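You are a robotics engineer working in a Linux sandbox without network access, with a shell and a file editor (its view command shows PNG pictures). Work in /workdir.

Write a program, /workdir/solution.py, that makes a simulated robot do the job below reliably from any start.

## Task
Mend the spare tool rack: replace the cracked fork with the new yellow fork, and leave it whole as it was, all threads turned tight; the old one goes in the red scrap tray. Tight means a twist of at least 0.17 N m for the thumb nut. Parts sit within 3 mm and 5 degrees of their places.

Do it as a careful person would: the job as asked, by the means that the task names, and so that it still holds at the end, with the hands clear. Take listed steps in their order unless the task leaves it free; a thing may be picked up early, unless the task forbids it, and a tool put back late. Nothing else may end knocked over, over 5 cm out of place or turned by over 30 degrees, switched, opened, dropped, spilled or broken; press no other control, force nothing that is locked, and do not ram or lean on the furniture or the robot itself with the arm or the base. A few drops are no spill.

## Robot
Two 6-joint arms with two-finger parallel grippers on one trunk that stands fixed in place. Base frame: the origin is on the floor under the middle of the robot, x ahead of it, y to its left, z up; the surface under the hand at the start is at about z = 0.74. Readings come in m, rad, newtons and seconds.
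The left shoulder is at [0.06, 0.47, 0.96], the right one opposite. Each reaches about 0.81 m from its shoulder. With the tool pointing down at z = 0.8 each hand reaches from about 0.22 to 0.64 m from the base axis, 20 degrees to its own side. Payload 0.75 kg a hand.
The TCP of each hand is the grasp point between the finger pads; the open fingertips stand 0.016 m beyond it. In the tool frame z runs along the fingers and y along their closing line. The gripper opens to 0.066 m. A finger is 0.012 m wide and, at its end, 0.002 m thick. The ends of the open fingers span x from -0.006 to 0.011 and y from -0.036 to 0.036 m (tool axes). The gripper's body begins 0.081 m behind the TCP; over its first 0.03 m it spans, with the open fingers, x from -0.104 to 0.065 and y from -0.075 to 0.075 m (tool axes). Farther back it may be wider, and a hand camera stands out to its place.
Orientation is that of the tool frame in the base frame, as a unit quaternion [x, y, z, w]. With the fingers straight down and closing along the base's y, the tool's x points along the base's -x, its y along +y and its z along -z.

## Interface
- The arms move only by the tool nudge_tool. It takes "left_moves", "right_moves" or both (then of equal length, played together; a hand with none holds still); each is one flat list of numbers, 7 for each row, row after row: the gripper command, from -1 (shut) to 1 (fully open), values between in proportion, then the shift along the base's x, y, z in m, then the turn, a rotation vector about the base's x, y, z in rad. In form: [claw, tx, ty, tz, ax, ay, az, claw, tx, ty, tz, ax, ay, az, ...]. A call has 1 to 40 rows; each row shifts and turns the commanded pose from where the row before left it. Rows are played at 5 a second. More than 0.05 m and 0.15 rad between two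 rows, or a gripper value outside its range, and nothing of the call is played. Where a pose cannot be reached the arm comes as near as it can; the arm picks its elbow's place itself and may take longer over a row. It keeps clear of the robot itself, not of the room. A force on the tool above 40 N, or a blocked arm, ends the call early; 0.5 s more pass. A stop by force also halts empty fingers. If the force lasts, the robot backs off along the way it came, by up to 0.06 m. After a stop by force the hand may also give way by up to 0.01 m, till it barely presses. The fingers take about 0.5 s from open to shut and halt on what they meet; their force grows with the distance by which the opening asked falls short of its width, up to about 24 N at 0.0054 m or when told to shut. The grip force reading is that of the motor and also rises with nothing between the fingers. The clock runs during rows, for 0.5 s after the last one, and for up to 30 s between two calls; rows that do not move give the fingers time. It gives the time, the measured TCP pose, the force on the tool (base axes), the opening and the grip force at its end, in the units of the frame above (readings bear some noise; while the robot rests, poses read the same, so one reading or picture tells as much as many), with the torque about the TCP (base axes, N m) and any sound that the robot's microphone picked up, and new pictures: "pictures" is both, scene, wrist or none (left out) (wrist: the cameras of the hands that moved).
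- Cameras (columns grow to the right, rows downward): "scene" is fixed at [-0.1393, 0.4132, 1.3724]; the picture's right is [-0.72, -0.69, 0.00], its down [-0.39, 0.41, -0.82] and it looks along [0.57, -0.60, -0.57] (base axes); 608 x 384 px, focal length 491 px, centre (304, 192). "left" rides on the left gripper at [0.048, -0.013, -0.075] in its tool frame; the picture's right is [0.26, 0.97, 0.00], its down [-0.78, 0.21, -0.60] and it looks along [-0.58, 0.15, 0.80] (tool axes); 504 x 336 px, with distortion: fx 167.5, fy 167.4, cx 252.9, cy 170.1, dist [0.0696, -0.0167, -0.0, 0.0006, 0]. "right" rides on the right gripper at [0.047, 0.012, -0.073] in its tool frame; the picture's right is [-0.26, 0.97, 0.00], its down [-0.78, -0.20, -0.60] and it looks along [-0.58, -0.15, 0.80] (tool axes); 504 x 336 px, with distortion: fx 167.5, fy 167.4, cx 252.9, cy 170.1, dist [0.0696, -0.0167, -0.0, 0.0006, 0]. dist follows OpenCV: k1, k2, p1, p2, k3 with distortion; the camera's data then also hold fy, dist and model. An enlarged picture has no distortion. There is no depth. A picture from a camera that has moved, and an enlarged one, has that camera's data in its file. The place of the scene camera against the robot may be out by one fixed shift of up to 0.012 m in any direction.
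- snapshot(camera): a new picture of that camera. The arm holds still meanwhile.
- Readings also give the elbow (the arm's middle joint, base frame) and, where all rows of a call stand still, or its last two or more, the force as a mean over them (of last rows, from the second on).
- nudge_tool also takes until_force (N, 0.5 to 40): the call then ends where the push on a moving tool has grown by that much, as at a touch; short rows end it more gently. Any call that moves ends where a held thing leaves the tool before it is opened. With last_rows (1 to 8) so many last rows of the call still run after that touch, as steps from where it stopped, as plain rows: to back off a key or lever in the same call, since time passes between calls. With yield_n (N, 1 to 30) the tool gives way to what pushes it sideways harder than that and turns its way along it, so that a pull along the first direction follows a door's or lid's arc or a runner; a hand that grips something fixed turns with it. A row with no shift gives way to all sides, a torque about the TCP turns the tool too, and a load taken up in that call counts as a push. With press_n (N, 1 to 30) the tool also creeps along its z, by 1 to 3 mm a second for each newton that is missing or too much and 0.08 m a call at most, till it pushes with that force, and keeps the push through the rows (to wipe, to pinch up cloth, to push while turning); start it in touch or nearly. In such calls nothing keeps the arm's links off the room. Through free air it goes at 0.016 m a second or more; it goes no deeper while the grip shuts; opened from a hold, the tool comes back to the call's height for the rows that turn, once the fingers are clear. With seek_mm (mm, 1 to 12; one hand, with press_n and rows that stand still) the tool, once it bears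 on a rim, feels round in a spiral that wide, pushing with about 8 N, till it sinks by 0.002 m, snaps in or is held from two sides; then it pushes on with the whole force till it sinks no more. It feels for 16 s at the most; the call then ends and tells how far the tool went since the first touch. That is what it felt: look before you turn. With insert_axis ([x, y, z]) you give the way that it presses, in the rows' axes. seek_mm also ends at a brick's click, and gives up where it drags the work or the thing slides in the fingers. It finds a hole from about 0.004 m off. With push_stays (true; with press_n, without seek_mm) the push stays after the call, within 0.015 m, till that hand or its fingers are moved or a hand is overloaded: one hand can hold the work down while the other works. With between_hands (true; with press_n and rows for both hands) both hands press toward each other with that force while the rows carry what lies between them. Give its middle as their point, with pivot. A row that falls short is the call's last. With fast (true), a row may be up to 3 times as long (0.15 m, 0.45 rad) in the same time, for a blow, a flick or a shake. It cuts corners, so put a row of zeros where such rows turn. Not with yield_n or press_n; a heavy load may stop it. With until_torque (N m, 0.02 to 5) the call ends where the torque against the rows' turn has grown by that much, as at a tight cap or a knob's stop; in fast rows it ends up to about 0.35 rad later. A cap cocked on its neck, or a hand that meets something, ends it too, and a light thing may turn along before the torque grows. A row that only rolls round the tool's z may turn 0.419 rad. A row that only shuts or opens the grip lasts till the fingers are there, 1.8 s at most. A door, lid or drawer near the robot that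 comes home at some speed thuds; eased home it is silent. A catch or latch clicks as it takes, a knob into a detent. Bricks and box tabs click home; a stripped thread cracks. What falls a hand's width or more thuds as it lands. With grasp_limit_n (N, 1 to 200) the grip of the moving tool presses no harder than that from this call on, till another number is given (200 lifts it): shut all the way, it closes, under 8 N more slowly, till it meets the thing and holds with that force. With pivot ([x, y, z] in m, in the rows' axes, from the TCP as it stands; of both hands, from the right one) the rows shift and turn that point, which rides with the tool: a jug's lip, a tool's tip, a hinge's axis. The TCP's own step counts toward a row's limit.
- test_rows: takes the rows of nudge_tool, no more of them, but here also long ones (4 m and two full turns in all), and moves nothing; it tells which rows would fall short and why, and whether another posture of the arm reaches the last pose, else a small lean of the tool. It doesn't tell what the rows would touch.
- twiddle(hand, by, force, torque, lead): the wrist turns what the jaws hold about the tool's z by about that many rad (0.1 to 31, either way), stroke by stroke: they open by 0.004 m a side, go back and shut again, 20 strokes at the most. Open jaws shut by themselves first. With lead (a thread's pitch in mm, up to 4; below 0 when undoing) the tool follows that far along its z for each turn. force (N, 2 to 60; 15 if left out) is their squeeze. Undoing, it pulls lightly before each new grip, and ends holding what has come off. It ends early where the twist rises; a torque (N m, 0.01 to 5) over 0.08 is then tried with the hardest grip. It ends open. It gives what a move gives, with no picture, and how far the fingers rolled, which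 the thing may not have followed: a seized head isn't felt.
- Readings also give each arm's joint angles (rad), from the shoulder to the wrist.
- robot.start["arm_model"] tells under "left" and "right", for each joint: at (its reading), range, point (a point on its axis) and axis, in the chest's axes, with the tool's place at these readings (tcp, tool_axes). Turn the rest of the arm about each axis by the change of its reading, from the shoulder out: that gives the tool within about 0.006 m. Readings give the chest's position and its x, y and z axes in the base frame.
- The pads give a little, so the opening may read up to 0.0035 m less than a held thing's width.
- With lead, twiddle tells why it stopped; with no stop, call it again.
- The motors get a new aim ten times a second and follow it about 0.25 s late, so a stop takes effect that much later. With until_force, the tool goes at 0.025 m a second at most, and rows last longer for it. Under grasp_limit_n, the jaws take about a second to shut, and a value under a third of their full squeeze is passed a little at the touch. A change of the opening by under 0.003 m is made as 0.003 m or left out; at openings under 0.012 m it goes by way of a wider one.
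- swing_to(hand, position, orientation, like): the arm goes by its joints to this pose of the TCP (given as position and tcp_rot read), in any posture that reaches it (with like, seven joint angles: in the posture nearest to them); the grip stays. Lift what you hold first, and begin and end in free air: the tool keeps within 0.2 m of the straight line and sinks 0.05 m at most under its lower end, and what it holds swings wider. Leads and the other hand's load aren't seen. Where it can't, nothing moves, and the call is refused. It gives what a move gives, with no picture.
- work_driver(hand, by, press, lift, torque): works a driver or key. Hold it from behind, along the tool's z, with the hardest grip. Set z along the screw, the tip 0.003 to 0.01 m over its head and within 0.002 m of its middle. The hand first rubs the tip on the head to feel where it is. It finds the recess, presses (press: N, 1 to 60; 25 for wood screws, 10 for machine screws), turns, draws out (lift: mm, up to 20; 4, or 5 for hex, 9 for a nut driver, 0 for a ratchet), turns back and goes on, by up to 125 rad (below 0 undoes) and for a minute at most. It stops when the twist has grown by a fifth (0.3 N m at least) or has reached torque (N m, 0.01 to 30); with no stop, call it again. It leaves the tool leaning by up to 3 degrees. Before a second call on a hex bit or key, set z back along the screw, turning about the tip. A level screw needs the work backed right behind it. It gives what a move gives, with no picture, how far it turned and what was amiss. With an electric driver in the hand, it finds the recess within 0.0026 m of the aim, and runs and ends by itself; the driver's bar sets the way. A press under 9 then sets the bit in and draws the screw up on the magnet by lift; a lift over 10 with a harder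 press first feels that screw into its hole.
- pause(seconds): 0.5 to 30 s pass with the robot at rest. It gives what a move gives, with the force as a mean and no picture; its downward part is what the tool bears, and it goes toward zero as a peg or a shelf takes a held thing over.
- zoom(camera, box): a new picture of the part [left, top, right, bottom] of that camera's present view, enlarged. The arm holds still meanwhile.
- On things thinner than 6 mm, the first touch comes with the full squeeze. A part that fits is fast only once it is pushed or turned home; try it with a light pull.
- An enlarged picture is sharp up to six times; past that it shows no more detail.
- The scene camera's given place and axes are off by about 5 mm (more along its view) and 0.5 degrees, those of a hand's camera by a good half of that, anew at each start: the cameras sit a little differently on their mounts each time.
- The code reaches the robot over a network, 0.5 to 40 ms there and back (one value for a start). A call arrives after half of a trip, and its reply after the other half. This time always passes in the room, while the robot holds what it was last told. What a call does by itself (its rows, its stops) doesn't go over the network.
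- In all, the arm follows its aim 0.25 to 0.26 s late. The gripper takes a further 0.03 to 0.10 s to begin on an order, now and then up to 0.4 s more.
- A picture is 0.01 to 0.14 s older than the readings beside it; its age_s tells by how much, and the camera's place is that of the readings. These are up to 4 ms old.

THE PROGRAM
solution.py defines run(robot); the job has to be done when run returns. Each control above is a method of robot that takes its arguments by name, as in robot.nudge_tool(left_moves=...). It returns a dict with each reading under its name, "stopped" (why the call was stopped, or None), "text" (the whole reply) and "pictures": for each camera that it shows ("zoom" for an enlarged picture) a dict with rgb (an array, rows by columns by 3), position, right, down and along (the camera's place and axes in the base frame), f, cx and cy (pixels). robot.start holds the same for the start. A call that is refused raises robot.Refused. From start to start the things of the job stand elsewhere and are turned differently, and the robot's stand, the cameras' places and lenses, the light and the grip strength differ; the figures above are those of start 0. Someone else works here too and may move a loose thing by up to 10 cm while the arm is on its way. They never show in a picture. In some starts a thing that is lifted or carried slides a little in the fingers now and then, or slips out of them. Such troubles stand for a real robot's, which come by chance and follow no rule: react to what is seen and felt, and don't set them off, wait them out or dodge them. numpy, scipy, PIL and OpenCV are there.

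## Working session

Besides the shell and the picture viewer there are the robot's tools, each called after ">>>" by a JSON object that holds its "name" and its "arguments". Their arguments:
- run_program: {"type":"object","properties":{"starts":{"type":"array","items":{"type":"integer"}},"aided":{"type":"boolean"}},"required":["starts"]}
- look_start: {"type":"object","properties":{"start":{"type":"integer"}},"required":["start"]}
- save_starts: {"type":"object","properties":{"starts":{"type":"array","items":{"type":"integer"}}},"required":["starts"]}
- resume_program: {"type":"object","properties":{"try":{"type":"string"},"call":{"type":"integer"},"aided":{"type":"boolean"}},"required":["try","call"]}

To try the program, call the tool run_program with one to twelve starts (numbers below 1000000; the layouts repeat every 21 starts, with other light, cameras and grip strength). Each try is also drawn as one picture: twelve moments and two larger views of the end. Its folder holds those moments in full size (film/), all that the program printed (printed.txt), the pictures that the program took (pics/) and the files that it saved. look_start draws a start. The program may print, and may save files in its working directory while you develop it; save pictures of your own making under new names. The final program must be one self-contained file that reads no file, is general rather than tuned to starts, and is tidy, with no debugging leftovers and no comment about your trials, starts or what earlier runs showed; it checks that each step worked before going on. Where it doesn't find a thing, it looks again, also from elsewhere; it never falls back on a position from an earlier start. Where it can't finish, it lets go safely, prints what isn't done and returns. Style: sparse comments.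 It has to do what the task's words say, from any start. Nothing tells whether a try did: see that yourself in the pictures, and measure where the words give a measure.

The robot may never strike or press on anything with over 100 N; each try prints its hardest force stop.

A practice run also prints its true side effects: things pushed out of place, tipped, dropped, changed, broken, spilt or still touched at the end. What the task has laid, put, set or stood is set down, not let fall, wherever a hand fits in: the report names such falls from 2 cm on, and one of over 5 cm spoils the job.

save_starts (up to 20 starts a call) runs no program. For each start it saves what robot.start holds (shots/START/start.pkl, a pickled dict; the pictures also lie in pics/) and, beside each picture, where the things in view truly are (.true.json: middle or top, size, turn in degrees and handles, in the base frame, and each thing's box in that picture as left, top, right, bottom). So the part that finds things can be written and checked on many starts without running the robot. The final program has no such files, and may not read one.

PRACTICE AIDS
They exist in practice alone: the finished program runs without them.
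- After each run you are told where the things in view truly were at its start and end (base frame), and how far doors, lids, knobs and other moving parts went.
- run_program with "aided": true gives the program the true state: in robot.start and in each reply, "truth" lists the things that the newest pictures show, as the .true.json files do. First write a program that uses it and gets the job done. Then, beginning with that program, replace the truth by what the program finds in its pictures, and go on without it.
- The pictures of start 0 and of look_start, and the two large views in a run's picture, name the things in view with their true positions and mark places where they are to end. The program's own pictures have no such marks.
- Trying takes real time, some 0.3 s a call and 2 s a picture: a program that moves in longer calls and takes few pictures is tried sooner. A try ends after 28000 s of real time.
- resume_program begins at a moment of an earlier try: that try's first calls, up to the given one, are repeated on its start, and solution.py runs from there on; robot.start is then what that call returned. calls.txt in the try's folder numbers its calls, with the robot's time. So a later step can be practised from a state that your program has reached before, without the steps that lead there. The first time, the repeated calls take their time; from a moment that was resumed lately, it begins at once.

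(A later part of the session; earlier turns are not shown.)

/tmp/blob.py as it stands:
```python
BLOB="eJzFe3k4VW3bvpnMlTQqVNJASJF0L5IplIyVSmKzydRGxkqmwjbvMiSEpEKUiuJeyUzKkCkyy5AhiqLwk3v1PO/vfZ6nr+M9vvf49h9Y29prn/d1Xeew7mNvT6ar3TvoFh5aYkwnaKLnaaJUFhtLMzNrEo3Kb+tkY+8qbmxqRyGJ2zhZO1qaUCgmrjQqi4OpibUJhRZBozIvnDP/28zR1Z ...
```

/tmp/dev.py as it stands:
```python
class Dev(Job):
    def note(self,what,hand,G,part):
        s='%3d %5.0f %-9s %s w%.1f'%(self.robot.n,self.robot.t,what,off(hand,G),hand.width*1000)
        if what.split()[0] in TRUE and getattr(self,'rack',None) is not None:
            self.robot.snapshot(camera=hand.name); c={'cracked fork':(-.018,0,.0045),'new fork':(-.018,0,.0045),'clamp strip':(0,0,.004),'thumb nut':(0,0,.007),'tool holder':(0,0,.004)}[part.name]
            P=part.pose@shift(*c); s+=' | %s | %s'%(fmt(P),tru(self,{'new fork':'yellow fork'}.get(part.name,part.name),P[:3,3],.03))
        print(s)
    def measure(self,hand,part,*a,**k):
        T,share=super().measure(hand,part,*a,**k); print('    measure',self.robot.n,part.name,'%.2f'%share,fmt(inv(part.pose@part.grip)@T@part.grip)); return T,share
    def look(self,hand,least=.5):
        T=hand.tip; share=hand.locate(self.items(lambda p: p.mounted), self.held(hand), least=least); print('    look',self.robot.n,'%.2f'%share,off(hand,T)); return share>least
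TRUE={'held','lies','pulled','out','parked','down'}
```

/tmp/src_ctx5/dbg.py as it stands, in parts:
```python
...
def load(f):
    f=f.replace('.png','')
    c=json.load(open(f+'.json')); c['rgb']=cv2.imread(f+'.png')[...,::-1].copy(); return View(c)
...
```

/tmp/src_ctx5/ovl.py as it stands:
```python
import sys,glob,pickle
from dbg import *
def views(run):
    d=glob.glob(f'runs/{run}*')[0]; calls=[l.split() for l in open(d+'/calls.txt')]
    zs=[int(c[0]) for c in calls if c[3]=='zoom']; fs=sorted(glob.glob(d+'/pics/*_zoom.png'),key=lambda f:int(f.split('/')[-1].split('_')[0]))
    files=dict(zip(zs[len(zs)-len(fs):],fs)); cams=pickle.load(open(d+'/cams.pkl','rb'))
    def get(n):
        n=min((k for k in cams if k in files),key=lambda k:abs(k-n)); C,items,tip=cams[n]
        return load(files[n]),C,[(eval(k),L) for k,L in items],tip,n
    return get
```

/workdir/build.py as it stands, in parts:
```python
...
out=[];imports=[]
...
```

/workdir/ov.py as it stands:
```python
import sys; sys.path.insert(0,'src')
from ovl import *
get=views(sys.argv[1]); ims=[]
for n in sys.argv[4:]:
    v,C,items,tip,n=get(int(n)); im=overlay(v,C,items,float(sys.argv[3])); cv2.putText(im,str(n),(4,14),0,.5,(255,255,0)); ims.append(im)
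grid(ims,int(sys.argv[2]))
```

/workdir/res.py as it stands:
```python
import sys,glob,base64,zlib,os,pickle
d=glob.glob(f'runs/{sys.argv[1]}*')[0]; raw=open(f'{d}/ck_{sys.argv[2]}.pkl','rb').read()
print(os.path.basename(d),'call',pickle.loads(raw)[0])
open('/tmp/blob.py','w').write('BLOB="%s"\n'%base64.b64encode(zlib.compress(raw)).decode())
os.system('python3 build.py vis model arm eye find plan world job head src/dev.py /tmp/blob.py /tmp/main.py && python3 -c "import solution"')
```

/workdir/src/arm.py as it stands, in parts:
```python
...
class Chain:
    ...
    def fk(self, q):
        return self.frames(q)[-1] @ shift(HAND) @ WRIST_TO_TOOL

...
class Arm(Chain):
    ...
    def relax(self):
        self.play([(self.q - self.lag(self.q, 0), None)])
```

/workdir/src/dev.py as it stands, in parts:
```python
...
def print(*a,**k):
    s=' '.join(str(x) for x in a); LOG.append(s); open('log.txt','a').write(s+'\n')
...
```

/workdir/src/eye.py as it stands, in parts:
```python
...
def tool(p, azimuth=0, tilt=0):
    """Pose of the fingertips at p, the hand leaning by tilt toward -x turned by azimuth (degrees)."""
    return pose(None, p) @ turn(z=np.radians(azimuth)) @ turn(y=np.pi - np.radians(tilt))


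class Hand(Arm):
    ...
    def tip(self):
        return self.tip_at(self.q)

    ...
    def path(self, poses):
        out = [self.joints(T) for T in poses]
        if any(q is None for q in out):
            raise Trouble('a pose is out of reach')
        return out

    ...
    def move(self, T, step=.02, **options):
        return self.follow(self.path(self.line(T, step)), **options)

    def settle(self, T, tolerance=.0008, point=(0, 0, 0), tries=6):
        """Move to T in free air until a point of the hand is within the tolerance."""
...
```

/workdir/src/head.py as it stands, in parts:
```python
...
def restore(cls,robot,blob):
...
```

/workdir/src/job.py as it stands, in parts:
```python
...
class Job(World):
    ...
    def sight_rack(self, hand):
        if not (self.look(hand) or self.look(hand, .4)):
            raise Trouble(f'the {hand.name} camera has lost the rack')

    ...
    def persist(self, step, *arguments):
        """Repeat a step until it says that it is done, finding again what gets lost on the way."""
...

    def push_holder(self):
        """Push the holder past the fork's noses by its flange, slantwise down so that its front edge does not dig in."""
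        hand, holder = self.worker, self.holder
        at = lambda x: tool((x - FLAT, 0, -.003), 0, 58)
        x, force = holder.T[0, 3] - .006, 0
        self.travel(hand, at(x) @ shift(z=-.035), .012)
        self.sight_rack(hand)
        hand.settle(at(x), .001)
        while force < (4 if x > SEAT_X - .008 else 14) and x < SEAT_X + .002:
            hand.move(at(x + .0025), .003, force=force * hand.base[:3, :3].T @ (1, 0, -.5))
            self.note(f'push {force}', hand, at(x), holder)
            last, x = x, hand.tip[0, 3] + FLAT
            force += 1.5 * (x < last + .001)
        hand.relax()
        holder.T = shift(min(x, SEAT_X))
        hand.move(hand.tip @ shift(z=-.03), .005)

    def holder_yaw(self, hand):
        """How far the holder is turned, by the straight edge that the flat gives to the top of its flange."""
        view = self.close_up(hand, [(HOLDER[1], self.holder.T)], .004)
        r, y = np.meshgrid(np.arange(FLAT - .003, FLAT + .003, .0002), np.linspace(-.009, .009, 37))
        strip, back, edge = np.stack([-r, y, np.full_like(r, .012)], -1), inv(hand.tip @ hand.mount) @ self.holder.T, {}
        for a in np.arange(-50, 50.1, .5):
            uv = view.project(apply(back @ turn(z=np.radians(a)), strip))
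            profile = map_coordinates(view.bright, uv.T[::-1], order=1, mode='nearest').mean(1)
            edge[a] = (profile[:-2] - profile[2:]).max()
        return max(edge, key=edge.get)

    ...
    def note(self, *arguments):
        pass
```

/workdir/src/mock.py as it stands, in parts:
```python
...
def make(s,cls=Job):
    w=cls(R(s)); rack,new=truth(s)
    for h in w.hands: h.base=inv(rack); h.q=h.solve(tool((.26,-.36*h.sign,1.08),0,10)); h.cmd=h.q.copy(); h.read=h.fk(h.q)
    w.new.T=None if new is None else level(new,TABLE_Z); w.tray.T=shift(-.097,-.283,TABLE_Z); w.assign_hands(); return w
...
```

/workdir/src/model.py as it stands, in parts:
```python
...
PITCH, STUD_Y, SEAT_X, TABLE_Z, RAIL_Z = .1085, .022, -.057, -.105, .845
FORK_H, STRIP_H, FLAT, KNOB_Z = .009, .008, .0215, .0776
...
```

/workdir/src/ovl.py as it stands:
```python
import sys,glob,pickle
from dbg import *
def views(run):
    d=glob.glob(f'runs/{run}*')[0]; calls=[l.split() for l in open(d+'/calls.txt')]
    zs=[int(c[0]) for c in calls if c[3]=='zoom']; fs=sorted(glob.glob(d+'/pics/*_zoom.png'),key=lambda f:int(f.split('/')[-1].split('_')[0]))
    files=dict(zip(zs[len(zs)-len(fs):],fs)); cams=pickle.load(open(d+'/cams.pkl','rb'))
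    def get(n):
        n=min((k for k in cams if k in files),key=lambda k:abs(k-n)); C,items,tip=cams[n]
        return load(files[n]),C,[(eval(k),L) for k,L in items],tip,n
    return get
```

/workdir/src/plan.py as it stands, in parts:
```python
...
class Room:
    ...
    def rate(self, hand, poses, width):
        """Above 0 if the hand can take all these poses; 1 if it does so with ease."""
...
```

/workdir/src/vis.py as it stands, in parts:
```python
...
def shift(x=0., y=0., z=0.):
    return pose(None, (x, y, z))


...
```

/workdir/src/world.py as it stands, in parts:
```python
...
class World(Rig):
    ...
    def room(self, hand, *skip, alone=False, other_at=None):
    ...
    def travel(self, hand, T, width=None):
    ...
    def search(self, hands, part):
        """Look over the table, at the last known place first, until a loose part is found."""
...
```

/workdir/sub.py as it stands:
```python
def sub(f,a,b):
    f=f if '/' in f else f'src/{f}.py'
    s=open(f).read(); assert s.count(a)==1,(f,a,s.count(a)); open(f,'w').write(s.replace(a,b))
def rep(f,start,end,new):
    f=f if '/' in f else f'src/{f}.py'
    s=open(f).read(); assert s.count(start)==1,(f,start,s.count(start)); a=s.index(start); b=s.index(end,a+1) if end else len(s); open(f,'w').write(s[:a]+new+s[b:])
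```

```bash
cd /workdir; cut -c1-130 runs/037_start102/log.txt; python3 ov.py 037_start102 3 1 $(grep "measure" runs/037_start102/log.txt | awk '{print $2}')
```

```text
=== seat_holder_ call 1071 t 2066
    look 1074 0.76 [-0.   0.6  0.5] [0.1 0.  0. ]
    measure 1075 tool holder 0.73 [-0.3  0.3  0. ] [-0. -0. -0.]
    look 1078 0.58 [ 0.  -0.1  0. ] [-0.   0.1 -0. ]
1086  2090 push 0 x-88.5 F[ -4.2 -10.9   3.2] [ 2.1 -0.3 -0.2] [ 0.1 -0.   0.1] w11.7
1087  2091 push 0.0 x-86.9 F[ -4.2 -13.    3.2] [ 1.6 -0.5 -0.3] [0.1 0.1 0. ] w11.7
1088  2092 push 0.0 x-86.0 F[ -6.6 -13.6   4.1] [ 0.9  0.1 -0.2] [-0.1  0.1  0.1] w12.1
1089  2093 push 1.5 x-82.7 F[ -9.7 -15.1   5.2] [ 3.4 -0.6 -0.3] [0.1 0.3 0. ] w12.1
1090  2095 push 1.5 x-82.4 F[-12.3 -13.8   5. ] [ 0.3 -0.9 -0.6] [ 0.   0.3 -0.1] w12.1
1091  2096 push 3.0 x-81.5 F[-15.8  -8.6   5.6] [ 0.9 -0.7 -1.3] [ 0.2  0.5 -0.2] w12.1
1092  2097 push 4.5 x-79.4 F[-20.9 -10.7   8.1] [ 2.1 -2.3 -1.8] [ 0.4  0.6 -0.6] w12.1
1093  2099 push 4.5 x-78.7 F[-22.8 -17.2   6.8] [ 0.7 -2.2 -2. ] [ 0.   0.6 -0.7] w12.1
1094  2100 push 6.0 x-78.1 F[-26.4  -6.5  10.5] [ 0.7 -2.7 -2.1] [ 0.5  0.9 -0.8] w12.5
1095  2102 push 7.5 x-74.0 F[-26.2 -12.6   8.5] [ 4.1 -4.8 -2.4] [-0.3  0.8 -1. ] w12.5
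1096  2104 push 7.5 x-73.4 F[-32.8  -8.2  12. ] [ 0.6 -3.9 -2.7] [ 0.1  0.9 -0.8] w13.3
right hand: stopped in row 4 (right hand): the force on the tool passed its limit at 40 N (the readings are from after the stop); 
1098  2106 push 9.0 x-74.9 F[-1.4 -2.3  0.9] [-1.5 -3.9 -2.2] [-0.3  0.8 -1.1] w12.1
right hand: stopped in row 6 (right hand): the force on the tool passed its limit at 40 N (the readings are from after the stop); 
1100  2108 push 10.5 x-74.9 F[-1.9 -4.7 -0.2] [ 0.  -3.9 -2.2] [-0.3  0.7 -1.1] w12.1
right hand: stopped in row 5 (right hand): the force on the tool passed its limit at 40 N (the readings are from after the stop); 
1102  2110 push 12.0 x-75.0 F[-3.  -5.4  0.3] [-0.1 -3.9 -2.3] [-0.3  0.7 -1.1] w12.1
right hand: stopped in row 5 (right hand): the force on the tool passed its limit at 40 N (the readings are from after the stop); 
1104  2112 push 13.5 x-75.0 F[-2.4 -5.5  0.2] [ 0.  -4.  -2.2] [-0.5  0.6 -1.1] w12.1
    look 1109 0.70 [-0.2  0.3  0.3] [0.1 0.1 0.1]
    measure 1110 tool holder 0.48 [-5.1  0.1 -0.1] [-0. -0. -0.]
    measure 1111 tool holder 0.27 [-12.6  -0.   -0.2] [-0. -0.  0.]
    measure 1112 tool holder 0.39 [-6.9  0.4 -0. ] [-0. -0.  0.]
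    measure 1113 tool holder 0.49 [-5.   0.  -0.1] [-0. -0. -0.]
    measure 1114 tool holder 0.49 [3.7 0.1 0. ] [-0.  0. -0.]
the tool holder is not seen in the fork
    look 1120 0.71 [-0.2  0.4  0.2] [-0.  0.  0.]
    look 1122 0.69 [-0.2  0.5  0.8] [ 0.1 -0.  -0. ]
    look 1125 0.70 [0.1 0.2 0.4] [-0.  0.  0.]
    measure 1126 tool holder 0.48 [3.9 0.1 0.1] [-0.  0. -0.]
    measure 1127 tool holder 0.32 [-14.5   0.3  -0.2] [-0.  0.  0.]
    measure 1128 tool holder 0.50 [-13.6   0.1  -0.2] [-0.  -0.1  0. ]
    look 1131 0.60 [0.2 0.3 0.2] [-0.1  0.   0.1]
1135  2156 push 0 x-83.5 F[ -5.1 -12.4   3.5] [ 2.1 -0.4 -1.5] [ 0.1 -0.   0. ] w11.7
1136  2157 push 0.0 x-81.4 F[ -5.  -12.3   3.2] [ 2.1 -0.7 -1. ] [ 0.1 -0.   0. ] w11.7
1137  2158 push 0.0 x-79.7 F[ -5.6 -13.2   3.9] [ 1.7 -0.9 -1.6] [ 0.1 -0.  -0.1] w11.7
1138  2160 push 0.0 x-78.0 F[ -5.  -12.8   3. ] [ 1.7 -0.5 -1.2] [ 0.1 -0.2 -0. ] w11.7
1139  2161 push 0.0 x-76.3 F[ -6.4 -12.8   4.3] [ 1.6  1.3 -1.2] [0.1 0.1 0.4] w11.7
1140  2163 push 0.0 x-75.7 F[-5.1 -7.8  2.8] [ 0.6  0.1 -2.3] [-0.2 -0.   0.1] w11.7
1141  2164 push 1.5 x-74.9 F[-6.9  1.8 -5. ] [ 0.9  0.2 -1.2] [ 0.4  0.3 -0.2] w11.7
1142  2165 push 3.0 x-74.0 F[-14.9  -9.1   6.5] [ 0.9  0.1 -1.1] [ 0.2  0.4 -0.2] w11.7
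1143  2167 push 4.5 x-73.5 F[-21.5 -12.6   6.8] [ 0.4 -0.1 -1.3] [ 0.3  0.8 -0.3] w11.7
1144  2168 push 6.0 x-71.9 F[-22.9  -7.1   7.1] [ 1.6 -1.  -1.5] [ 0.2  0.6 -0.3] w11.3
1145  2170 push 6.0 x-56.8 F[-14.9  -4.1   7.1] [ 15.1 -10.   -1.5] [ 0.2  0.3 -1.8] w10.9
    look 1151 0.73 [-0.2  0.2  0.4] [-0.  0.  0.]
    measure 1152 tool holder 0.78 [0.3 0.  0. ] [-0.  0. -0.]
1153  2179 true yaw -1.5 [0. 0. 0.] [0. 0. 0.] w39.8 | [-56.7   0.    4. ] [0. 0. 0.] | ['[-56.   1.   4.] yaw 179 tilt 180']
DONETraceback (most recent call last):
  File "/workdir/ov.py", line 5, in <module>
    v,C,items,tip,n=get(int(n)); im=overlay(v,C,items,float(sys.argv[3])); cv2.putText(im,str(n),(4,14),0,.5,(255,255,0)); ims.append(im)
                        ~~~^^^
ValueError: invalid literal for int() with base 10: 'hand:'
```

```bash
cd /workdir; python3 ov.py 037_start102 2 1.3 1075 1109 1113 1152; python3 - <<'E'
import pickle,numpy as np
np.set_printoptions(precision=1,suppress=True,linewidth=170)
f=open('/workdir/runs/036_start102/servo.pkl','rb')
import sys; sys.path.insert(0,'/workdir/src')
from arm import *
c=Chain('right')
while True:
    try: r=pickle.load(f)
    except EOFError: break
    if 1083<=r['n']<=1094 and 'force' in r: print(r['n'],r['force'],(r['cmd']-r['q'])*1000,(c.fk(r['cmd'])-c.fk(r['q']))[:3,3]*1000)
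E
```

```text
1083 [ -4.6 -11.7   3. ] [ -2.7  -3.1 -16.5  -6.3   5.2   0.6] [3.6 3.1 7.9]
1084 [ -4.2 -13.1   4.3] [-3.3 -8.2 -9.1 -7.9 -2.2  4.8] [3.2 2.9 8.3]
1085 [-4.3 -7.4 -0.7] [ -4.3 -25.6 -10.6  -6.6  -7.4   3.7] [ 4.   5.2 18.1]
1086 [ -5.6 -14.    4.3] [-6.3 -5.8 -8.2 -6.  -2.6  1.5] [4.3 1.4 6.4]
1087 [-5.5  1.1  5.7] [-16.5  -4.6   0.1  -6.1   1.1  -0.4] [ 8.4 -5.   3.4]
1088 [-13.9 -13.5   6.8] [-22.4  -0.9 -18.3   0.9  -6.3  -2.6] [12.  -1.8  5.7]
1089 [-16.3 -12.2   7.3] [-38.3   2.1 -18.5  -2.7   0.6  -0.9] [19.9 -8.7  5. ]
1090 [-20.2  -8.6   7.1] [-54.2   2.8 -15.2 -13.6   6.    6.3] [ 27.9 -15.8   5.3]
1091 [-26.3 -10.5   9.4] [-70.1   6.6 -18.3 -17.6   5.5   1.3] [ 35.7 -20.9   4.6]
1092 [-27.4  -7.    8. ] [-87.9   7.3 -17.6 -16.9   8.9  -3.7] [ 43.5 -28.6   4.1]
1093 [-31.9  -5.4  10.5] [-104.8    9.1  -18.5  -15.7    2.4   -0.8] [ 50.7 -33.9   2.9]
```

View /workdir/pics/a.png

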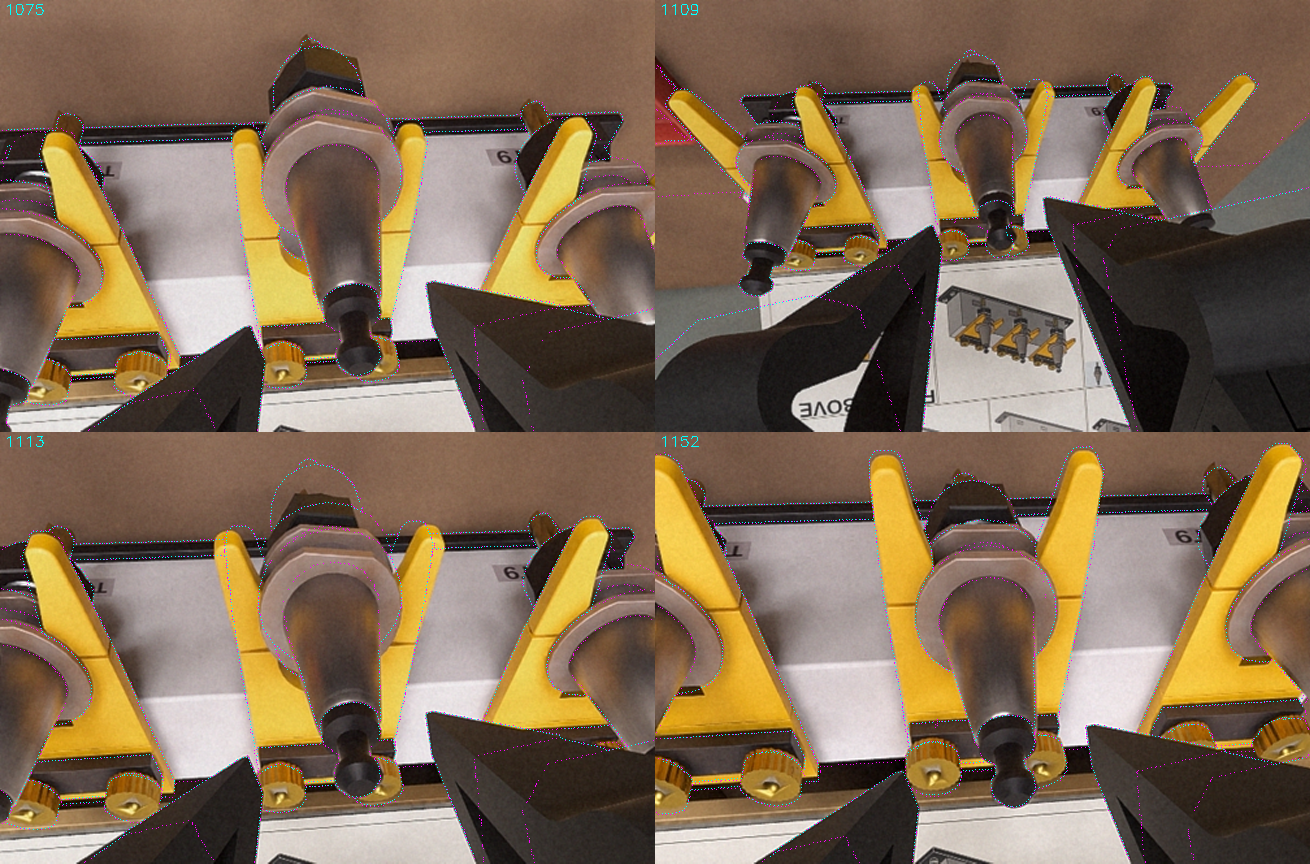

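```bash
cd /workdir; sed -i 's/tool((x - FLAT, 0, -.003), 0, 58)/tool((x - FLAT + .002, 0, .0035), 0, 78)/' src/job.py; cat > /tmp/t11.py <<'E'
import sys; sys.path.insert(0,'src')
from sim import *
for s in (0,1,5,6,7,15,16,17):
    w=make(s,Dry); h=w.worker; room=w.room(h,w.holder,alone=True); out=[]
    for tilt in (66,72,78,84):
        for a in (0,10,20):
            out.append('%d/%d:%.1f'%(tilt,a,room.rate(h,[tool((x,0,.0035),a*h.sign,tilt)@shift(z=z) for x,z in ((-.11,-.035),(-.11,0),(-.076,0))],.012)))
    print(s,*out)
E
python3 /tmp/t11.py; python3 res.py 036_start102 1069_seat_holder_
```

```text
0 66/0:0.0 66/10:0.0 66/20:0.0 72/0:0.0 72/10:0.0 72/20:0.0 78/0:0.0 78/10:0.0 78/20:0.0 84/0:0.0 84/10:0.0 84/20:0.0
1 66/0:0.0 66/10:0.0 66/20:0.0 72/0:0.0 72/10:0.0 72/20:0.0 78/0:0.0 78/10:0.0 78/20:0.0 84/0:0.0 84/10:0.0 84/20:0.0
5 66/0:0.0 66/10:0.0 66/20:0.0 72/0:0.0 72/10:0.0 72/20:0.0 78/0:0.0 78/10:0.0 78/20:0.0 84/0:0.0 84/10:0.0 84/20:0.0
6 66/0:0.0 66/10:0.0 66/20:0.0 72/0:0.0 72/10:0.0 72/20:0.0 78/0:0.0 78/10:0.0 78/20:0.0 84/0:0.0 84/10:0.0 84/20:0.0
7 66/0:0.0 66/10:0.0 66/20:0.0 72/0:0.0 72/10:0.0 72/20:0.0 78/0:0.0 78/10:0.0 78/20:0.0 84/0:0.0 84/10:0.0 84/20:0.0
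15 66/0:0.0 66/10:0.0 66/20:0.0 72/0:0.0 72/10:0.0 72/20:0.0 78/0:0.0 78/10:0.0 78/20:0.0 84/0:0.0 84/10:0.0 84/20:0.0
16 66/0:0.0 66/10:0.0 66/20:0.0 72/0:0.0 72/10:0.0 72/20:0.0 78/0:0.0 78/10:0.0 78/20:0.0 84/0:0.0 84/10:0.0 84/20:0.0
17 66/0:0.0 66/10:0.0 66/20:0.0 72/0:0.0 72/10:0.0 72/20:0.0 78/0:0.0 78/10:0.0 78/20:0.0 84/0:0.0 84/10:0.0 84/20:0.0
036_start102 call 1069
```

>>> {"name": "resume_program", "arguments": {"try": "036_start102", "call": 1069, "aided": true}}

```text
start 102: the program ran to its end; ended at 2177 s after 72 calls; force stops 0; side effects: none; picture: runs/038_start102/film.png
truly, at the start (base frame, m): yellow fork middle [0.497, 0.112, 0.849], turned 90.0 degrees; clamp strip middle [0.515, 0.112, 0.858], turned -90.0 degrees; spare tool holder middle [0.458, 0.112, 0.849], turned -90.0 degrees; yellow fork middle [0.393, 0.063, 0.744], turned -41.0 degrees; clamp strip middle [0.515, 0.003, 0.858], turned -90.0 degrees; spare tool holder middle [0.458, 0.003, 0.849], turned -90.0 degrees; yellow fork middle [0.497, -0.105, 0.849], turned 90.0 degrees; clamp strip middle [0.515, -0.105, 0.858], turned -90.0 degrees; spare tool holder middle [0.458, -0.105, 0.849], turned -90.0 degrees; thumb nut middle [0.515, 0.134, 0.869], turned -90.0 degrees; thumb nut middle [0.515, 0.09, 0.869], turned -90.0 degrees; thumb nut middle [0.515, 0.025, 0.869], turned -90.0 degrees; thumb nut middle [0.515, -0.019, 0.869], turned -90.0 degrees; thumb nut middle [0.515, -0.083, 0.869], turned -90.0 degrees; thumb nut middle [0.515, -0.127, 0.869], turned -90.0 degrees; cracked fork middle [0.497, 0.003, 0.849], turned 90.0 degrees
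truly, at the end (base frame, m): yellow fork middle [0.497, 0.112, 0.849], turned 90.0 degrees; clamp strip middle [0.515, 0.112, 0.858], turned -90.0 degrees; spare tool holder middle [0.458, 0.112, 0.849], turned -90.0 degrees; yellow fork middle [0.498, 0.004, 0.849], turned 90.0 degrees; clamp strip middle [0.516, 0.004, 0.858], turned -90.0 degrees; spare tool holder middle [0.459, 0.004, 0.849], turned -90.0 degrees; yellow fork middle [0.497, -0.105, 0.849], turned 90.0 degrees; clamp strip middle [0.515, -0.105, 0.858], turned -90.0 degrees; spare tool holder middle [0.458, -0.105, 0.849], turned -90.0 degrees; thumb nut middle [0.515, 0.134, 0.869], turned -90.0 degrees; thumb nut middle [0.515, 0.09, 0.869], turned -90.0 degrees; thumb nut middle [0.515, 0.025, 0.869], turned 32.0 degrees; thumb nut middle [0.515, -0.019, 0.869], turned -27.0 degrees; thumb nut middle [0.515, -0.083, 0.869], turned -90.0 degrees; thumb nut middle [0.515, -0.127, 0.869], turned -90.0 degrees; cracked fork middle [0.403, -0.275, 0.748], turned -91.0 degrees
DONE | cpu 5
```

```bash
cd /workdir; cut -c1-130 runs/038_start102/log.txt
```

```text
=== seat_holder_ call 1071 t 2066
    look 1074 0.77 [-0.   0.4  0.4] [ 0.1 -0.   0.1]
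    measure 1075 tool holder 0.74 [-0.3  0.4  0. ] [-0.  -0.1 -0. ]
    look 1078 0.55 [-0.2  0.1  1.7] [ 0.1 -0.1  0. ]
1083  2086 push 0 x-87.1 F[ -5.1 -13.4   4.9] [ 1.4  1.6 -0.8] [-0.2  0.3  0.5] w11.7
1084  2087 push 0.0 x-85.9 F[ -5.8 -13.4   5.3] [-0.7  1.1 -0.9] [-0.1 -0.1  0.4] w12.1
1085  2089 push 0.0 x-83.9 F[-4.7 -6.  -0.7] [-0.1  1.3 -2.5] [0.2 0.4 0.4] w12.1
1086  2090 push 0.0 x-82.5 F[ -5.4 -15.4   4.4] [-0.5  1.6 -2.1] [-0.3 -0.   0.2] w12.1
1087  2092 push 0.0 x-82.0 F[-1.  10.8 -8.8] [-1.5  3.9 -1.8] [-0.1  0.3  0.9] w11.7
1088  2094 push 1.5 x-79.7 F[-7.7 -5.9 -4.2] [ 0.2  1.6 -0.9] [0.2 0.4 0.1] w11.3
1089  2095 push 1.5 x-79.1 F[-13.2 -12.8   6.1] [-1.3  2.  -2.4] [0.1 0.1 0.5] w12.1
1090  2097 push 3.0 x-78.7 F[-15.   -1.4  -5.5] [-1.6  1.8 -2.3] [0.2 0.3 0.2] w12.1
1091  2098 push 4.5 x-78.2 F[-19.9   3.1  -4.8] [-1.5  1.8 -2.6] [0.2 0.5 0.4] w11.7
1092  2100 push 6.0 x-77.6 F[-24.3  -3.    1.5] [-1.5  1.5 -2.7] [0.2 0.5 0.3] w11.7
1093  2101 push 7.5 x-77.1 F[-28.   -5.2   0.7] [-1.5  1.3 -2.8] [0.4 0.7 0.3] w11.7
1094  2103 push 9.0 x-55.2 F[-21.6  -5.7   7.3] [ 19.9 -12.2  -4.1] [-0.4  0.2 -1.5] w10.5
    look 1100 0.72 [-0.3  0.3  0.5] [-0.   0.   0.1]
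    measure 1101 tool holder 0.72 [0.8 0.  0. ] [-0.  0. -0.]
1102  2114 true yaw 19.5 [0. 0. 0.] [0. 0. 0.] w39.8 | [-56.2   0.    4. ] [0. 0. 0.] | ['[-56.   1.   4.] yaw -160 tilt 180']
    look 1118 0.70 [0.4 0.3 0.1] [-0. -0. -0.]
    measure 1119 tool holder 0.79 [-3.3 -0.  -0. ] [-0.  -0.1  0. ]
    look 1122 0.51 [-0.2 -0.   1. ] [-0.1  0.   0. ]
1127  2157 push 0 x-61.2 F[ 1.4  8.4 -7.4] [ 2.3 -0.1 -1.6] [-0.3  0.3  0. ] w12.1
1128  2158 push 0.0 x-58.9 F[ -7.6 -12.9   5.8] [ 0.3  1.9 -0.4] [0.2 0.2 0.5] w12.1
1129  2160 push 0.0 x-57.0 F[ -6.8 -13.4   4. ] [-0.1  1.6 -0.6] [-0.5  0.   0.4] w12.1
1130  2162 push 0.0 x-56.9 F[ -7.2 -10.6   5.6] [-1.9  3.4 -1.3] [-0.   0.3  0.6] w12.5
1131  2163 push 1.5 x-56.8 F[-12.6  -8.8  -0.2] [-1.9  3.2 -1.1] [0.  0.3 0.5] w12.1
1132  2165 push 3.0 x-56.5 F[-19.4 -12.4   8.4] [-1.7  3.  -1.4] [-0.1  0.2  0.4] w12.1
    look 1138 0.72 [-0.3  0.4  0.4] [0.  0.1 0.1]
    measure 1139 tool holder 0.72 [0.9 0.  0. ] [-0.  0. -0.]
1140  2176 true yaw 0.0 [0. 0. 0.] [0. 0. 0.] w40.2 | [-56.1   0.    4. ] [0. 0. 0.] | ['[-56.   1.   4.] yaw -180 tilt 180']
DONE
```

```bash
cd /workdir; for d in runs/03[346]_*; do python3 - $d <<'E'
import sys,re
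L=open(sys.argv[1]+'/log.txt').read().split('=== seat_holder')
if len(L)>1:
    out=[];cur=[]
    for l in L[1].split('\n'):
        m=re.search(r'push ([\d.]+) +\[ *(\S+)',l)
        if m: cur.append((float(m[1]),float(m[2])))
        elif 'hand:' not in l and cur: out.append('%g%s'%(cur[-1][0],'*' if max(c[1] for c in cur)>8 else '')); cur=[]
    print(sys.argv[1],out,L[1].count('hand:'))
E
done
```

```text
runs/033_start100 ['7.5*'] 0
runs/033_start101 ['13.5*', '3'] 3
runs/033_start102 ['10.5*', '3'] 1
runs/033_start103 ['10.5*'] 3
runs/033_start104 ['10.5*'] 1
runs/033_start105 ['6*'] 0
runs/033_start106 ['6*'] 0
runs/033_start107 ['9*'] 1
runs/033_start109 ['13.5', '6*', '3'] 3
runs/033_start110 ['10.5*'] 3
runs/034_start105 ['13.5', '7.5*'] 4
runs/034_start106 ['7.5*'] 0
runs/034_start109 ['13.5', '13.5', '7.5*'] 11
runs/034_start111 ['9*'] 0
runs/036_start102 ['13.5', '13.5', '6*'] 8
runs/036_start108 ['13.5', '9*'] 4
runs/036_start113 [] 0
runs/036_start115 ['6*'] 0
```

```bash
cd /workdir; cat > /tmp/e.py <<'E'
from sub import *
rep('job','    def push_holder(self):','    def holder_yaw','''    def push_holder(self):
        """Push the holder past the fork's noses by its flange; where it jams, a fresh push does more than a harder one."""
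        hand, holder = self.worker, self.holder
        at = lambda x: tool((x - FLAT, 0, .0105), 0, 58)
        x, force, free = holder.T[0, 3] - .006, 0, True
        self.travel(hand, at(x) @ shift(z=-.035), .012)
        self.sight_rack(hand)
        hand.settle(at(x), .001)
        while free and force < (4 if x > SEAT_X - .008 else 11) and x < SEAT_X + .002:
            free = hand.move(at(x + .0025), .003, force=force * hand.base[:3, :3].T @ (1, 0, -.5))
            self.note(f'push {force}', hand, at(x), holder)
            last, x = x, hand.tip[0, 3] + FLAT
            force += 1.5 * (x < last + .001)
        hand.relax()
        holder.T = shift(min(x, SEAT_X))
        hand.move(hand.tip @ shift(z=-.03), .005)

''')
E
PYTHONPATH=. python3 /tmp/e.py; cat > /tmp/main.py <<'E'
def main(robot):
    w=restore(Dev,robot,BLOB); hand,holder=w.worker,w.holder
    def push():
        tilt,z,dx,wy,wz=V
        at=lambda x,s=0: tool((x-FLAT+dx,wy*s,z+wz*s),0,tilt)
        x,force,free,k,F=holder.T[0,3]-.006,0,True,1,[]
        w.travel(hand,at(x)@shift(z=-.035),.012); w.sight_rack(hand); hand.settle(at(x),.001); x0=x
        while free and force<(4 if x>SEAT_X-.008 else 11) and x<SEAT_X+.002:
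            k=-k
            free=hand.move(at(x+.0025,k*(force>2)),.003,force=force*hand.base[:3,:3].T@(1,0,-.5*(tilt<60)))
            last,x=x,hand.tip[0,3]+FLAT-dx; F.append('%g:%.0f/%.0f'%(force,x*1000,-hand.force[0]))
            force+=1.5*(x<last+.001)
        if x0<-.07: print('PUSH',V,free,*F[-7:])
        hand.relax(); holder.T=shift(min(x,SEAT_X)); hand.move(hand.tip@shift(z=-.03),.005)
    w.push_holder=push
    for V in [(58,.0105,0,0,0),(74,.0035,.002,0,0),(58,.0105,0,.002,0),(74,.0035,.002,0,.0015),(74,.0035,.002,.002,0)]*3:
        w.persist(w.seat_holder); w.persist(w.pull_holder); w.persist(w.hang_holder)
    w.persist(w.seat_holder)
    print('DONE')
E
python3 res.py 036_start102 1069_seat_holder_
```

```text
036_start102 call 1069
```

>>> {"name": "resume_program", "arguments": {"try": "036_start102", "call": 1069, "aided": true}}

```text
start 102: the program ran to its end; ended at 4083 s after 1374 calls; force stops 18, the hardest at 40 N; side effects: none; picture: runs/039_start102/film.png
truly, at the start (base frame, m): yellow fork middle [0.497, 0.112, 0.849], turned 90.0 degrees; clamp strip middle [0.515, 0.112, 0.858], turned -90.0 degrees; spare tool holder middle [0.458, 0.112, 0.849], turned -90.0 degrees; yellow fork middle [0.393, 0.063, 0.744], turned -41.0 degrees; clamp strip middle [0.515, 0.003, 0.858], turned -90.0 degrees; spare tool holder middle [0.458, 0.003, 0.849], turned -90.0 degrees; yellow fork middle [0.497, -0.105, 0.849], turned 90.0 degrees; clamp strip middle [0.515, -0.105, 0.858], turned -90.0 degrees; spare tool holder middle [0.458, -0.105, 0.849], turned -90.0 degrees; thumb nut middle [0.515, 0.134, 0.869], turned -90.0 degrees; thumb nut middle [0.515, 0.09, 0.869], turned -90.0 degrees; thumb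 nut middle [0.515, 0.025, 0.869], turned -90.0 degrees; thumb nut middle [0.515, -0.019, 0.869], turned -90.0 degrees; thumb nut middle [0.515, -0.083, 0.869], turned -90.0 degrees; thumb nut middle [0.515, -0.127, 0.869], turned -90.0 degrees; cracked fork middle [0.497, 0.003, 0.849], turned 90.0 degrees
truly, at the end (base frame, m): yellow fork middle [0.497, 0.112, 0.849], turned 90.0 degrees; clamp strip middle [0.515, 0.112, 0.858], turned -90.0 degrees; spare tool holder middle [0.458, 0.112, 0.849], turned -90.0 degrees; yellow fork middle [0.498, 0.004, 0.849], turned 90.0 degrees; clamp strip middle [0.516, 0.004, 0.858], turned -90.0 degrees; spare tool holder middle [0.458, 0.004, 0.849], turned -80.0 degrees; yellow fork middle [0.497, -0.105, 0.849], turned 90.0 degrees; clamp strip middle [0.515, -0.105, 0.858], turned -90.0 degrees; spare tool holder middle [0.458, -0.105, 0.849], turned -90.0 degrees; thumb nut middle [0.515, 0.134, 0.869], turned -90.0 degrees; thumb nut middle [0.515, 0.09, 0.869], turned -90.0 degrees; thumb nut middle [0.515, 0.025, 0.869], turned 33.0 degrees; thumb nut middle [0.515, -0.019, 0.869], turned -25.0 degrees; thumb nut middle [0.515, -0.083, 0.869], turned -90.0 degrees; thumb nut middle [0.515, -0.127, 0.869], turned -90.0 degrees; cracked fork middle [0.403, -0.275, 0.748], turned -91.0 degrees
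Gone('the tool holder is lost') | cpu 153
```

```bash
cd /workdir; grep "PUSH\|yaw [-0-9.]* \[\|true before\|true -0.083" runs/039_start102/log.txt | cut -c1-200 | awk '/PUSH/{print} /true yaw/{printf "   yaw %s\n",$5} /before/{print "   ",substr($0,index($0,"|"))}'; tail -3 runs/039_start102/log.txt
```

```text
PUSH (58, 0.0105, 0, 0, 0) False 3:-82/21 4.5:-81/23 6:-80/27 6:-79/30 7.5:-79/33 9:-79/35 10.5:-79/4
PUSH (58, 0.0105, 0, 0, 0) False 0:-80/7 1.5:-80/15 3:-79/18 4.5:-79/26 6:-79/27 7.5:-74/28 7.5:-75/-3
PUSH (58, 0.0105, 0, 0, 0) True 0:-78/7 0:-76/6 0:-76/7 1.5:-75/13 3:-75/19 4.5:-57/9
   yaw 15.0
   yaw 0.0
    | [-109.4   -0.2    5.4] [-0.3 -0.2  0.2] | ['[-109.    1.    5.] yaw -180 tilt 178']
PUSH (74, 0.0035, 0.002, 0, 0) False 4.5:-83/19 4.5:-83/15 6:-78/23 6:-77/29 7.5:-77/31 9:-77/27 10.5:-78/2
PUSH (74, 0.0035, 0.002, 0, 0) True 1.5:-78/6 3:-78/16 4.5:-77/21 6:-77/29 7.5:-77/31 9:-77/27 10.5:-77/35
PUSH (74, 0.0035, 0.002, 0, 0) True 1.5:-78/13 3:-78/14 4.5:-77/23 6:-77/30 7.5:-77/22 9:-77/31 10.5:-77/36
PUSH (74, 0.0035, 0.002, 0, 0) True 1.5:-78/6 3:-78/18 4.5:-77/16 6:-77/25 7.5:-77/23 9:-77/30 10.5:-77/31
PUSH (74, 0.0035, 0.002, 0, 0) True 1.5:-78/10 3:-78/18 4.5:-77/19 6:-77/24 7.5:-77/30 9:-77/34 10.5:-77/35
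PUSH (74, 0.0035, 0.002, 0, 0) True 1.5:-78/6 3:-78/14 4.5:-77/18 6:-77/26 7.5:-77/31 9:-77/27 10.5:-77/28
PUSH (74, 0.0035, 0.002, 0, 0) True 1.5:-78/12 3:-77/16 4.5:-78/22 6:-77/22 7.5:-77/28 9:-77/32 10.5:-77/37
PUSH (74, 0.0035, 0.002, 0, 0) True 0:-78/6 1.5:-78/14 3:-77/21 4.5:-77/27 6:-77/31 7.5:-77/31 9:-60/24
   yaw 19.0
   yaw 0.5
    | [-108.2   -0.7    6.6] [ 0.2 -0.4 -0.3] | ['[-108.    0.    6.] yaw -180 tilt 179']
PUSH (58, 0.0105, 0, 0.002, 0) True 1.5:-82/10 3:-81/6 4.5:-80/21 4.5:-79/12 6:-73/26 6:-67/4 6:-55/30
   yaw 11.5
   yaw 0.0
    | [-109.8    0.9    6.5] [ 0.  -0.2  0.1] | ['[-110.    2.    6.] yaw -180 tilt 179']
PUSH (74, 0.0035, 0.002, 0, 0.0015) False 3:-84/17 3:-83/11 4.5:-80/19 4.5:-79/18 6:-78/26 6:-78/25 7.5:-78/-1
PUSH (74, 0.0035, 0.002, 0, 0.0015) False 1.5:-78/3 3:-78/13 4.5:-77/23 6:-77/18 7.5:-77/30 9:-77/30 10.5:-78/2
PUSH (74, 0.0035, 0.002, 0, 0.0015) True 1.5:-78/9 3:-78/11 4.5:-77/24 6:-77/24 7.5:-77/31 9:-77/30 10.5:-77/36
PUSH (74, 0.0035, 0.002, 0, 0.0015) True 1.5:-78/11 3:-78/14 4.5:-77/24 6:-77/22 7.5:-77/33 9:-77/30 10.5:-77/37
PUSH (74, 0.0035, 0.002, 0, 0.0015) False 1.5:-78/12 3:-78/13 4.5:-77/24 6:-77/22 7.5:-77/30 9:-77/25 10.5:-78/2
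PUSH (74, 0.0035, 0.002, 0, 0.0015) False 1.5:-78/5 3:-78/11 4.5:-77/22 6:-77/23 7.5:-77/30 9:-77/31 10.5:-78/1
PUSH (74, 0.0035, 0.002, 0, 0.0015) False 1.5:-78/10 3:-78/11 4.5:-77/26 6:-77/23 7.5:-77/32 9:-77/27 10.5:-78/1
PUSH (74, 0.0035, 0.002, 0, 0.0015) False 1.5:-78/8 3:-78/11 4.5:-77/21 6:-77/23 7.5:-77/33 9:-77/24 10.5:-78/0
PUSH (74, 0.0035, 0.002, 0, 0.0015) True 0:-77/6 0:-77/6 1.5:-76/10 1.5:-75/11 3:-75/13 4.5:-66/7 4.5:-57/19
   yaw 13.0
   yaw 0.0
    | [-109.7    0.3    5.8] [ 0.2  0.3 -0.2] | ['[-110.    1.    5.] yaw -180 tilt 179']
PUSH (74, 0.0035, 0.002, 0.002, 0) False 4.5:-83/24 4.5:-82/12 6:-78/24 6:-77/16 7.5:-77/33 9:-77/24 10.5:-78/3
PUSH (74, 0.0035, 0.002, 0.002, 0) True 1.5:-78/4 3:-78/18 4.5:-78/10 6:-77/27 7.5:-78/18 9:-77/34 10.5:-77/24
PUSH (74, 0.0035, 0.002, 0.002, 0) False 0:-78/7 1.5:-78/12 3:-77/22 4.5:-78/15 6:-77/29 7.5:-77/21 9:-78/2
PUSH (74, 0.0035, 0.002, 0.002, 0) False 0:-78/6 1.5:-78/10 3:-77/21 4.5:-77/14 6:-77/29 7.5:-77/21 9:-78/2
PUSH (74, 0.0035, 0.002, 0.002, 0) True 0:-79/5 0:-78/1 1.5:-75/3 1.5:-75/11 3:-75/10 4.5:-57/8
   yaw 12.0
   yaw -0.5
    | [-109.6   -0.4    5.4] [-0.1 -0.1 -0.2] | ['[-109.    0.    5.] yaw 179 tilt 179']
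PUSH (58, 0.0105, 0, 0, 0) True 3:-81/14 4.5:-80/22 4.5:-79/20 6:-79/25 7.5:-78/29 9:-78/31 10.5:-77/36
PUSH (58, 0.0105, 0, 0, 0) True 1.5:-78/11 3:-77/10 4.5:-77/19 6:-76/25 7.5:-76/28 9:-75/29 10.5:-75/32
PUSH (58, 0.0105, 0, 0, 0) True 0:-76/6 1.5:-76/13 3:-76/20 4.5:-75/23 6:-75/27 7.5:-74/34 9:-56/27
   yaw 16.0
   yaw 0.5
    | [-108.2   -1.4    7. ] [-0.3 -0.6 -0.2] | ['[-108.   -1.    7.] yaw -180 tilt 179']
PUSH (74, 0.0035, 0.002, 0, 0) True 4.5:-79/20 4.5:-79/22 6:-78/23 6:-77/24 7.5:-78/22 9:-78/32 10.5:-78/36
PUSH (74, 0.0035, 0.002, 0, 0) False 1.5:-78/12 3:-78/18 4.5:-78/16 6:-77/29 7.5:-77/30 9:-77/34 10.5:-78/1
PUSH (74, 0.0035, 0.002, 0, 0) True 1.5:-78/13 3:-78/19 4.5:-77/26 6:-77/27 7.5:-77/31 9:-77/35 10.5:-77/33
PUSH (74, 0.0035, 0.002, 0, 0) True 0:-70/5 0:-69/7 0:-69/6 1.5:-61/7 1.5:-59/12 1.5:-59/9 3:-59/17
   yaw -0.5
    | [-109.6   -0.     5.9] [-0.  -0.2  0.1] | ['[-109.    0.    5.] yaw -180 tilt 179']
PUSH (58, 0.0105, 0, 0.002, 0) False 1.5:-82/12 3:-81/4 4.5:-80/24 4.5:-79/11 6:-75/25 6:-74/19 7.5:-75/1
PUSH (58, 0.0105, 0, 0.002, 0) False 0:-75/10 1.5:-75/2 3:-75/22 4.5:-74/11 6:-74/30 7.5:-74/20 9:-75/3
PUSH (58, 0.0105, 0, 0.002, 0) False 0:-75/4 1.5:-74/12 3:-74/22 4.5:-74/11 6:-74/28 7.5:-74/15 9:-75/2
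PUSH (58, 0.0105, 0, 0.002, 0) False 0:-75/8 1.5:-75/13 3:-75/19 4.5:-74/9 6:-74/31 7.5:-74/18 9:-75/3
PUSH (58, 0.0105, 0, 0.002, 0) False 0:-76/-0 0:-77/8 1.5:-76/8 3:-76/5 4.5:-75/25 6:-75/15 7.5:-76/3
PUSH (58, 0.0105, 0, 0.002, 0) True 0:-77/5 0:-75/8 0:-75/9 1.5:-74/6 3:-74/18 4.5:-73/6 6:-54/18
   yaw 20.0
   yaw 0.0
    raise Gone('the tool holder is lost')
<run_path>.Gone: the tool holder is lost
```

```bash
cd /workdir; grep -v "^  File\|~~\|\^\^" runs/039_start102/log.txt | tail -22 | cut -c1-170; grep -h " pull [0-9]" runs/039_start102/log.txt runs/03[346]*/log.txt | cut -c1-90
```

```text
=== pull_holder_ call 2427 t 4056
    look 2430 0.73 [0.3 0.6 0.2] [0. 0. 0.]
    look 2433 0.61 [0.1 0.6 0.5] [-0.  0. -0.]
right hand: stopped in row 11 (right hand): the held thing left the tool; the commanded pose is now the measured one
2443  4083 pull 0    [-26.9   0.7  11.5] [ 0.8 -1.2 -0.6] w0.0
the tool holder is not where it should be
Traceback (most recent call last):
<run_path>.Lost: the tool holder is not where it should be

During handling of the above exception, another exception occurred:

Traceback (most recent call last):
<run_path>.Gone: the tool holder is lost

1172  2215 pull 0    [-27.5  -0.3   0.7] [-0.3 -0.4  0.1] w30.4
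1418  2588 pull 0    [-27.4   0.3   0.4] [ 0.  -0.7 -0.1] w30.0
1511  2717 pull 0    [-26.9   0.3   0.4] [-0.5 -0.6 -0.1] w30.4
1786  3134 pull 0    [-28.1  -0.1   0.9] [-0.1 -0.5 -0.3] w30.0
1968  3405 pull 0    [-28.    0.6   0.6] [-0.1 -0.5 -0.3] w30.0
2104  3596 pull 0    [-28.1  -0.   -0.1] [-0.2 -0.7  0.1] w30.0
2247  3800 pull 0    [-28.9  -0.2   0.9] [ 0.  -0.6  0.1] w30.0
2443  4083 pull 0    [-26.9   0.7  11.5] [ 0.8 -1.2 -0.6] w0.0
 93   224 pull 0    [-29.3  -0.9   1.6] [ 0.  -0.2  0.7] w30.0
101   225 pull 0    [-28.3  -0.3   0.5] [-0.3 -0.5 -0.2] w30.0
214   385 pull 0    [-27.7  -0.3   0.6] [ 0.1 -0.6 -0.3] w30.4
 56   142 pull 0    [-28.8   0.4   1. ] [ 0.1 -0.6  0.1] w30.0
103   226 pull 0    [-28.5   0.7   0.6] [ 0.3 -0.4  0.6] w29.5
 96   212 pull 0    [-29.   -0.3   0.4] [ 0.1 -0.1 -0.5] w30.0
 56   143 pull 0    [-27.   -0.4   0.5] [-0.2 -0.3  0.7] w30.3
 69   166 pull 0    [-27.4  -0.1   0.9] [-0.  -0.4  0.5] w30.0
120   285 pull 0    [-28.8  -0.3   0.8] [ 0.1 -0.1 -0.5] w30.2
 56   149 pull 0    [-28.   -0.8   0.9] [ 0.  -0.7  0.1] w30.0
108   239 pull 0    [-28.6  -0.5   0.4] [ 0.  -0.2 -0.6] w30.0
 54   143 pull 0    [-28.5  -0.1   0.9] [-0.1 -0.5  0.2] w30.2
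 61   147 pull 0    [-27.1  -0.1  -0.1] [-0.  -0.3 -0.5] w30.2
143   305 pull 0    [-28.5  -0.7   1.1] [ 0.2 -0.1 -0.7] w29.8
113   246 pull 0    [-27.6  -0.    0.6] [ 0.1 -0.8 -0.4] w30.4
107   238 pull 0    [-27.6  -0.    0.4] [-0.1 -0.7  0.1] w30.0
 64   154 pull 0    [-28.1  -0.5   0.3] [-0.1 -0.2 -0.6] w30.4
102   212 pull 0    [-28.1   0.3   0.7] [-0.1 -0.4 -0.4] w29.9
 65   159 pull 0    [-27.3  -0.4   0.5] [-0.1 -0.8 -0.6] w30.0
110   227 pull 0    [-25.6   0.6   0.5] [-0.1 -0.7 -0.4] w30.1
 63   164 pull 0    [-27.6   0.7   0.8] [ 0.4 -0.8  0.3] w29.8
```

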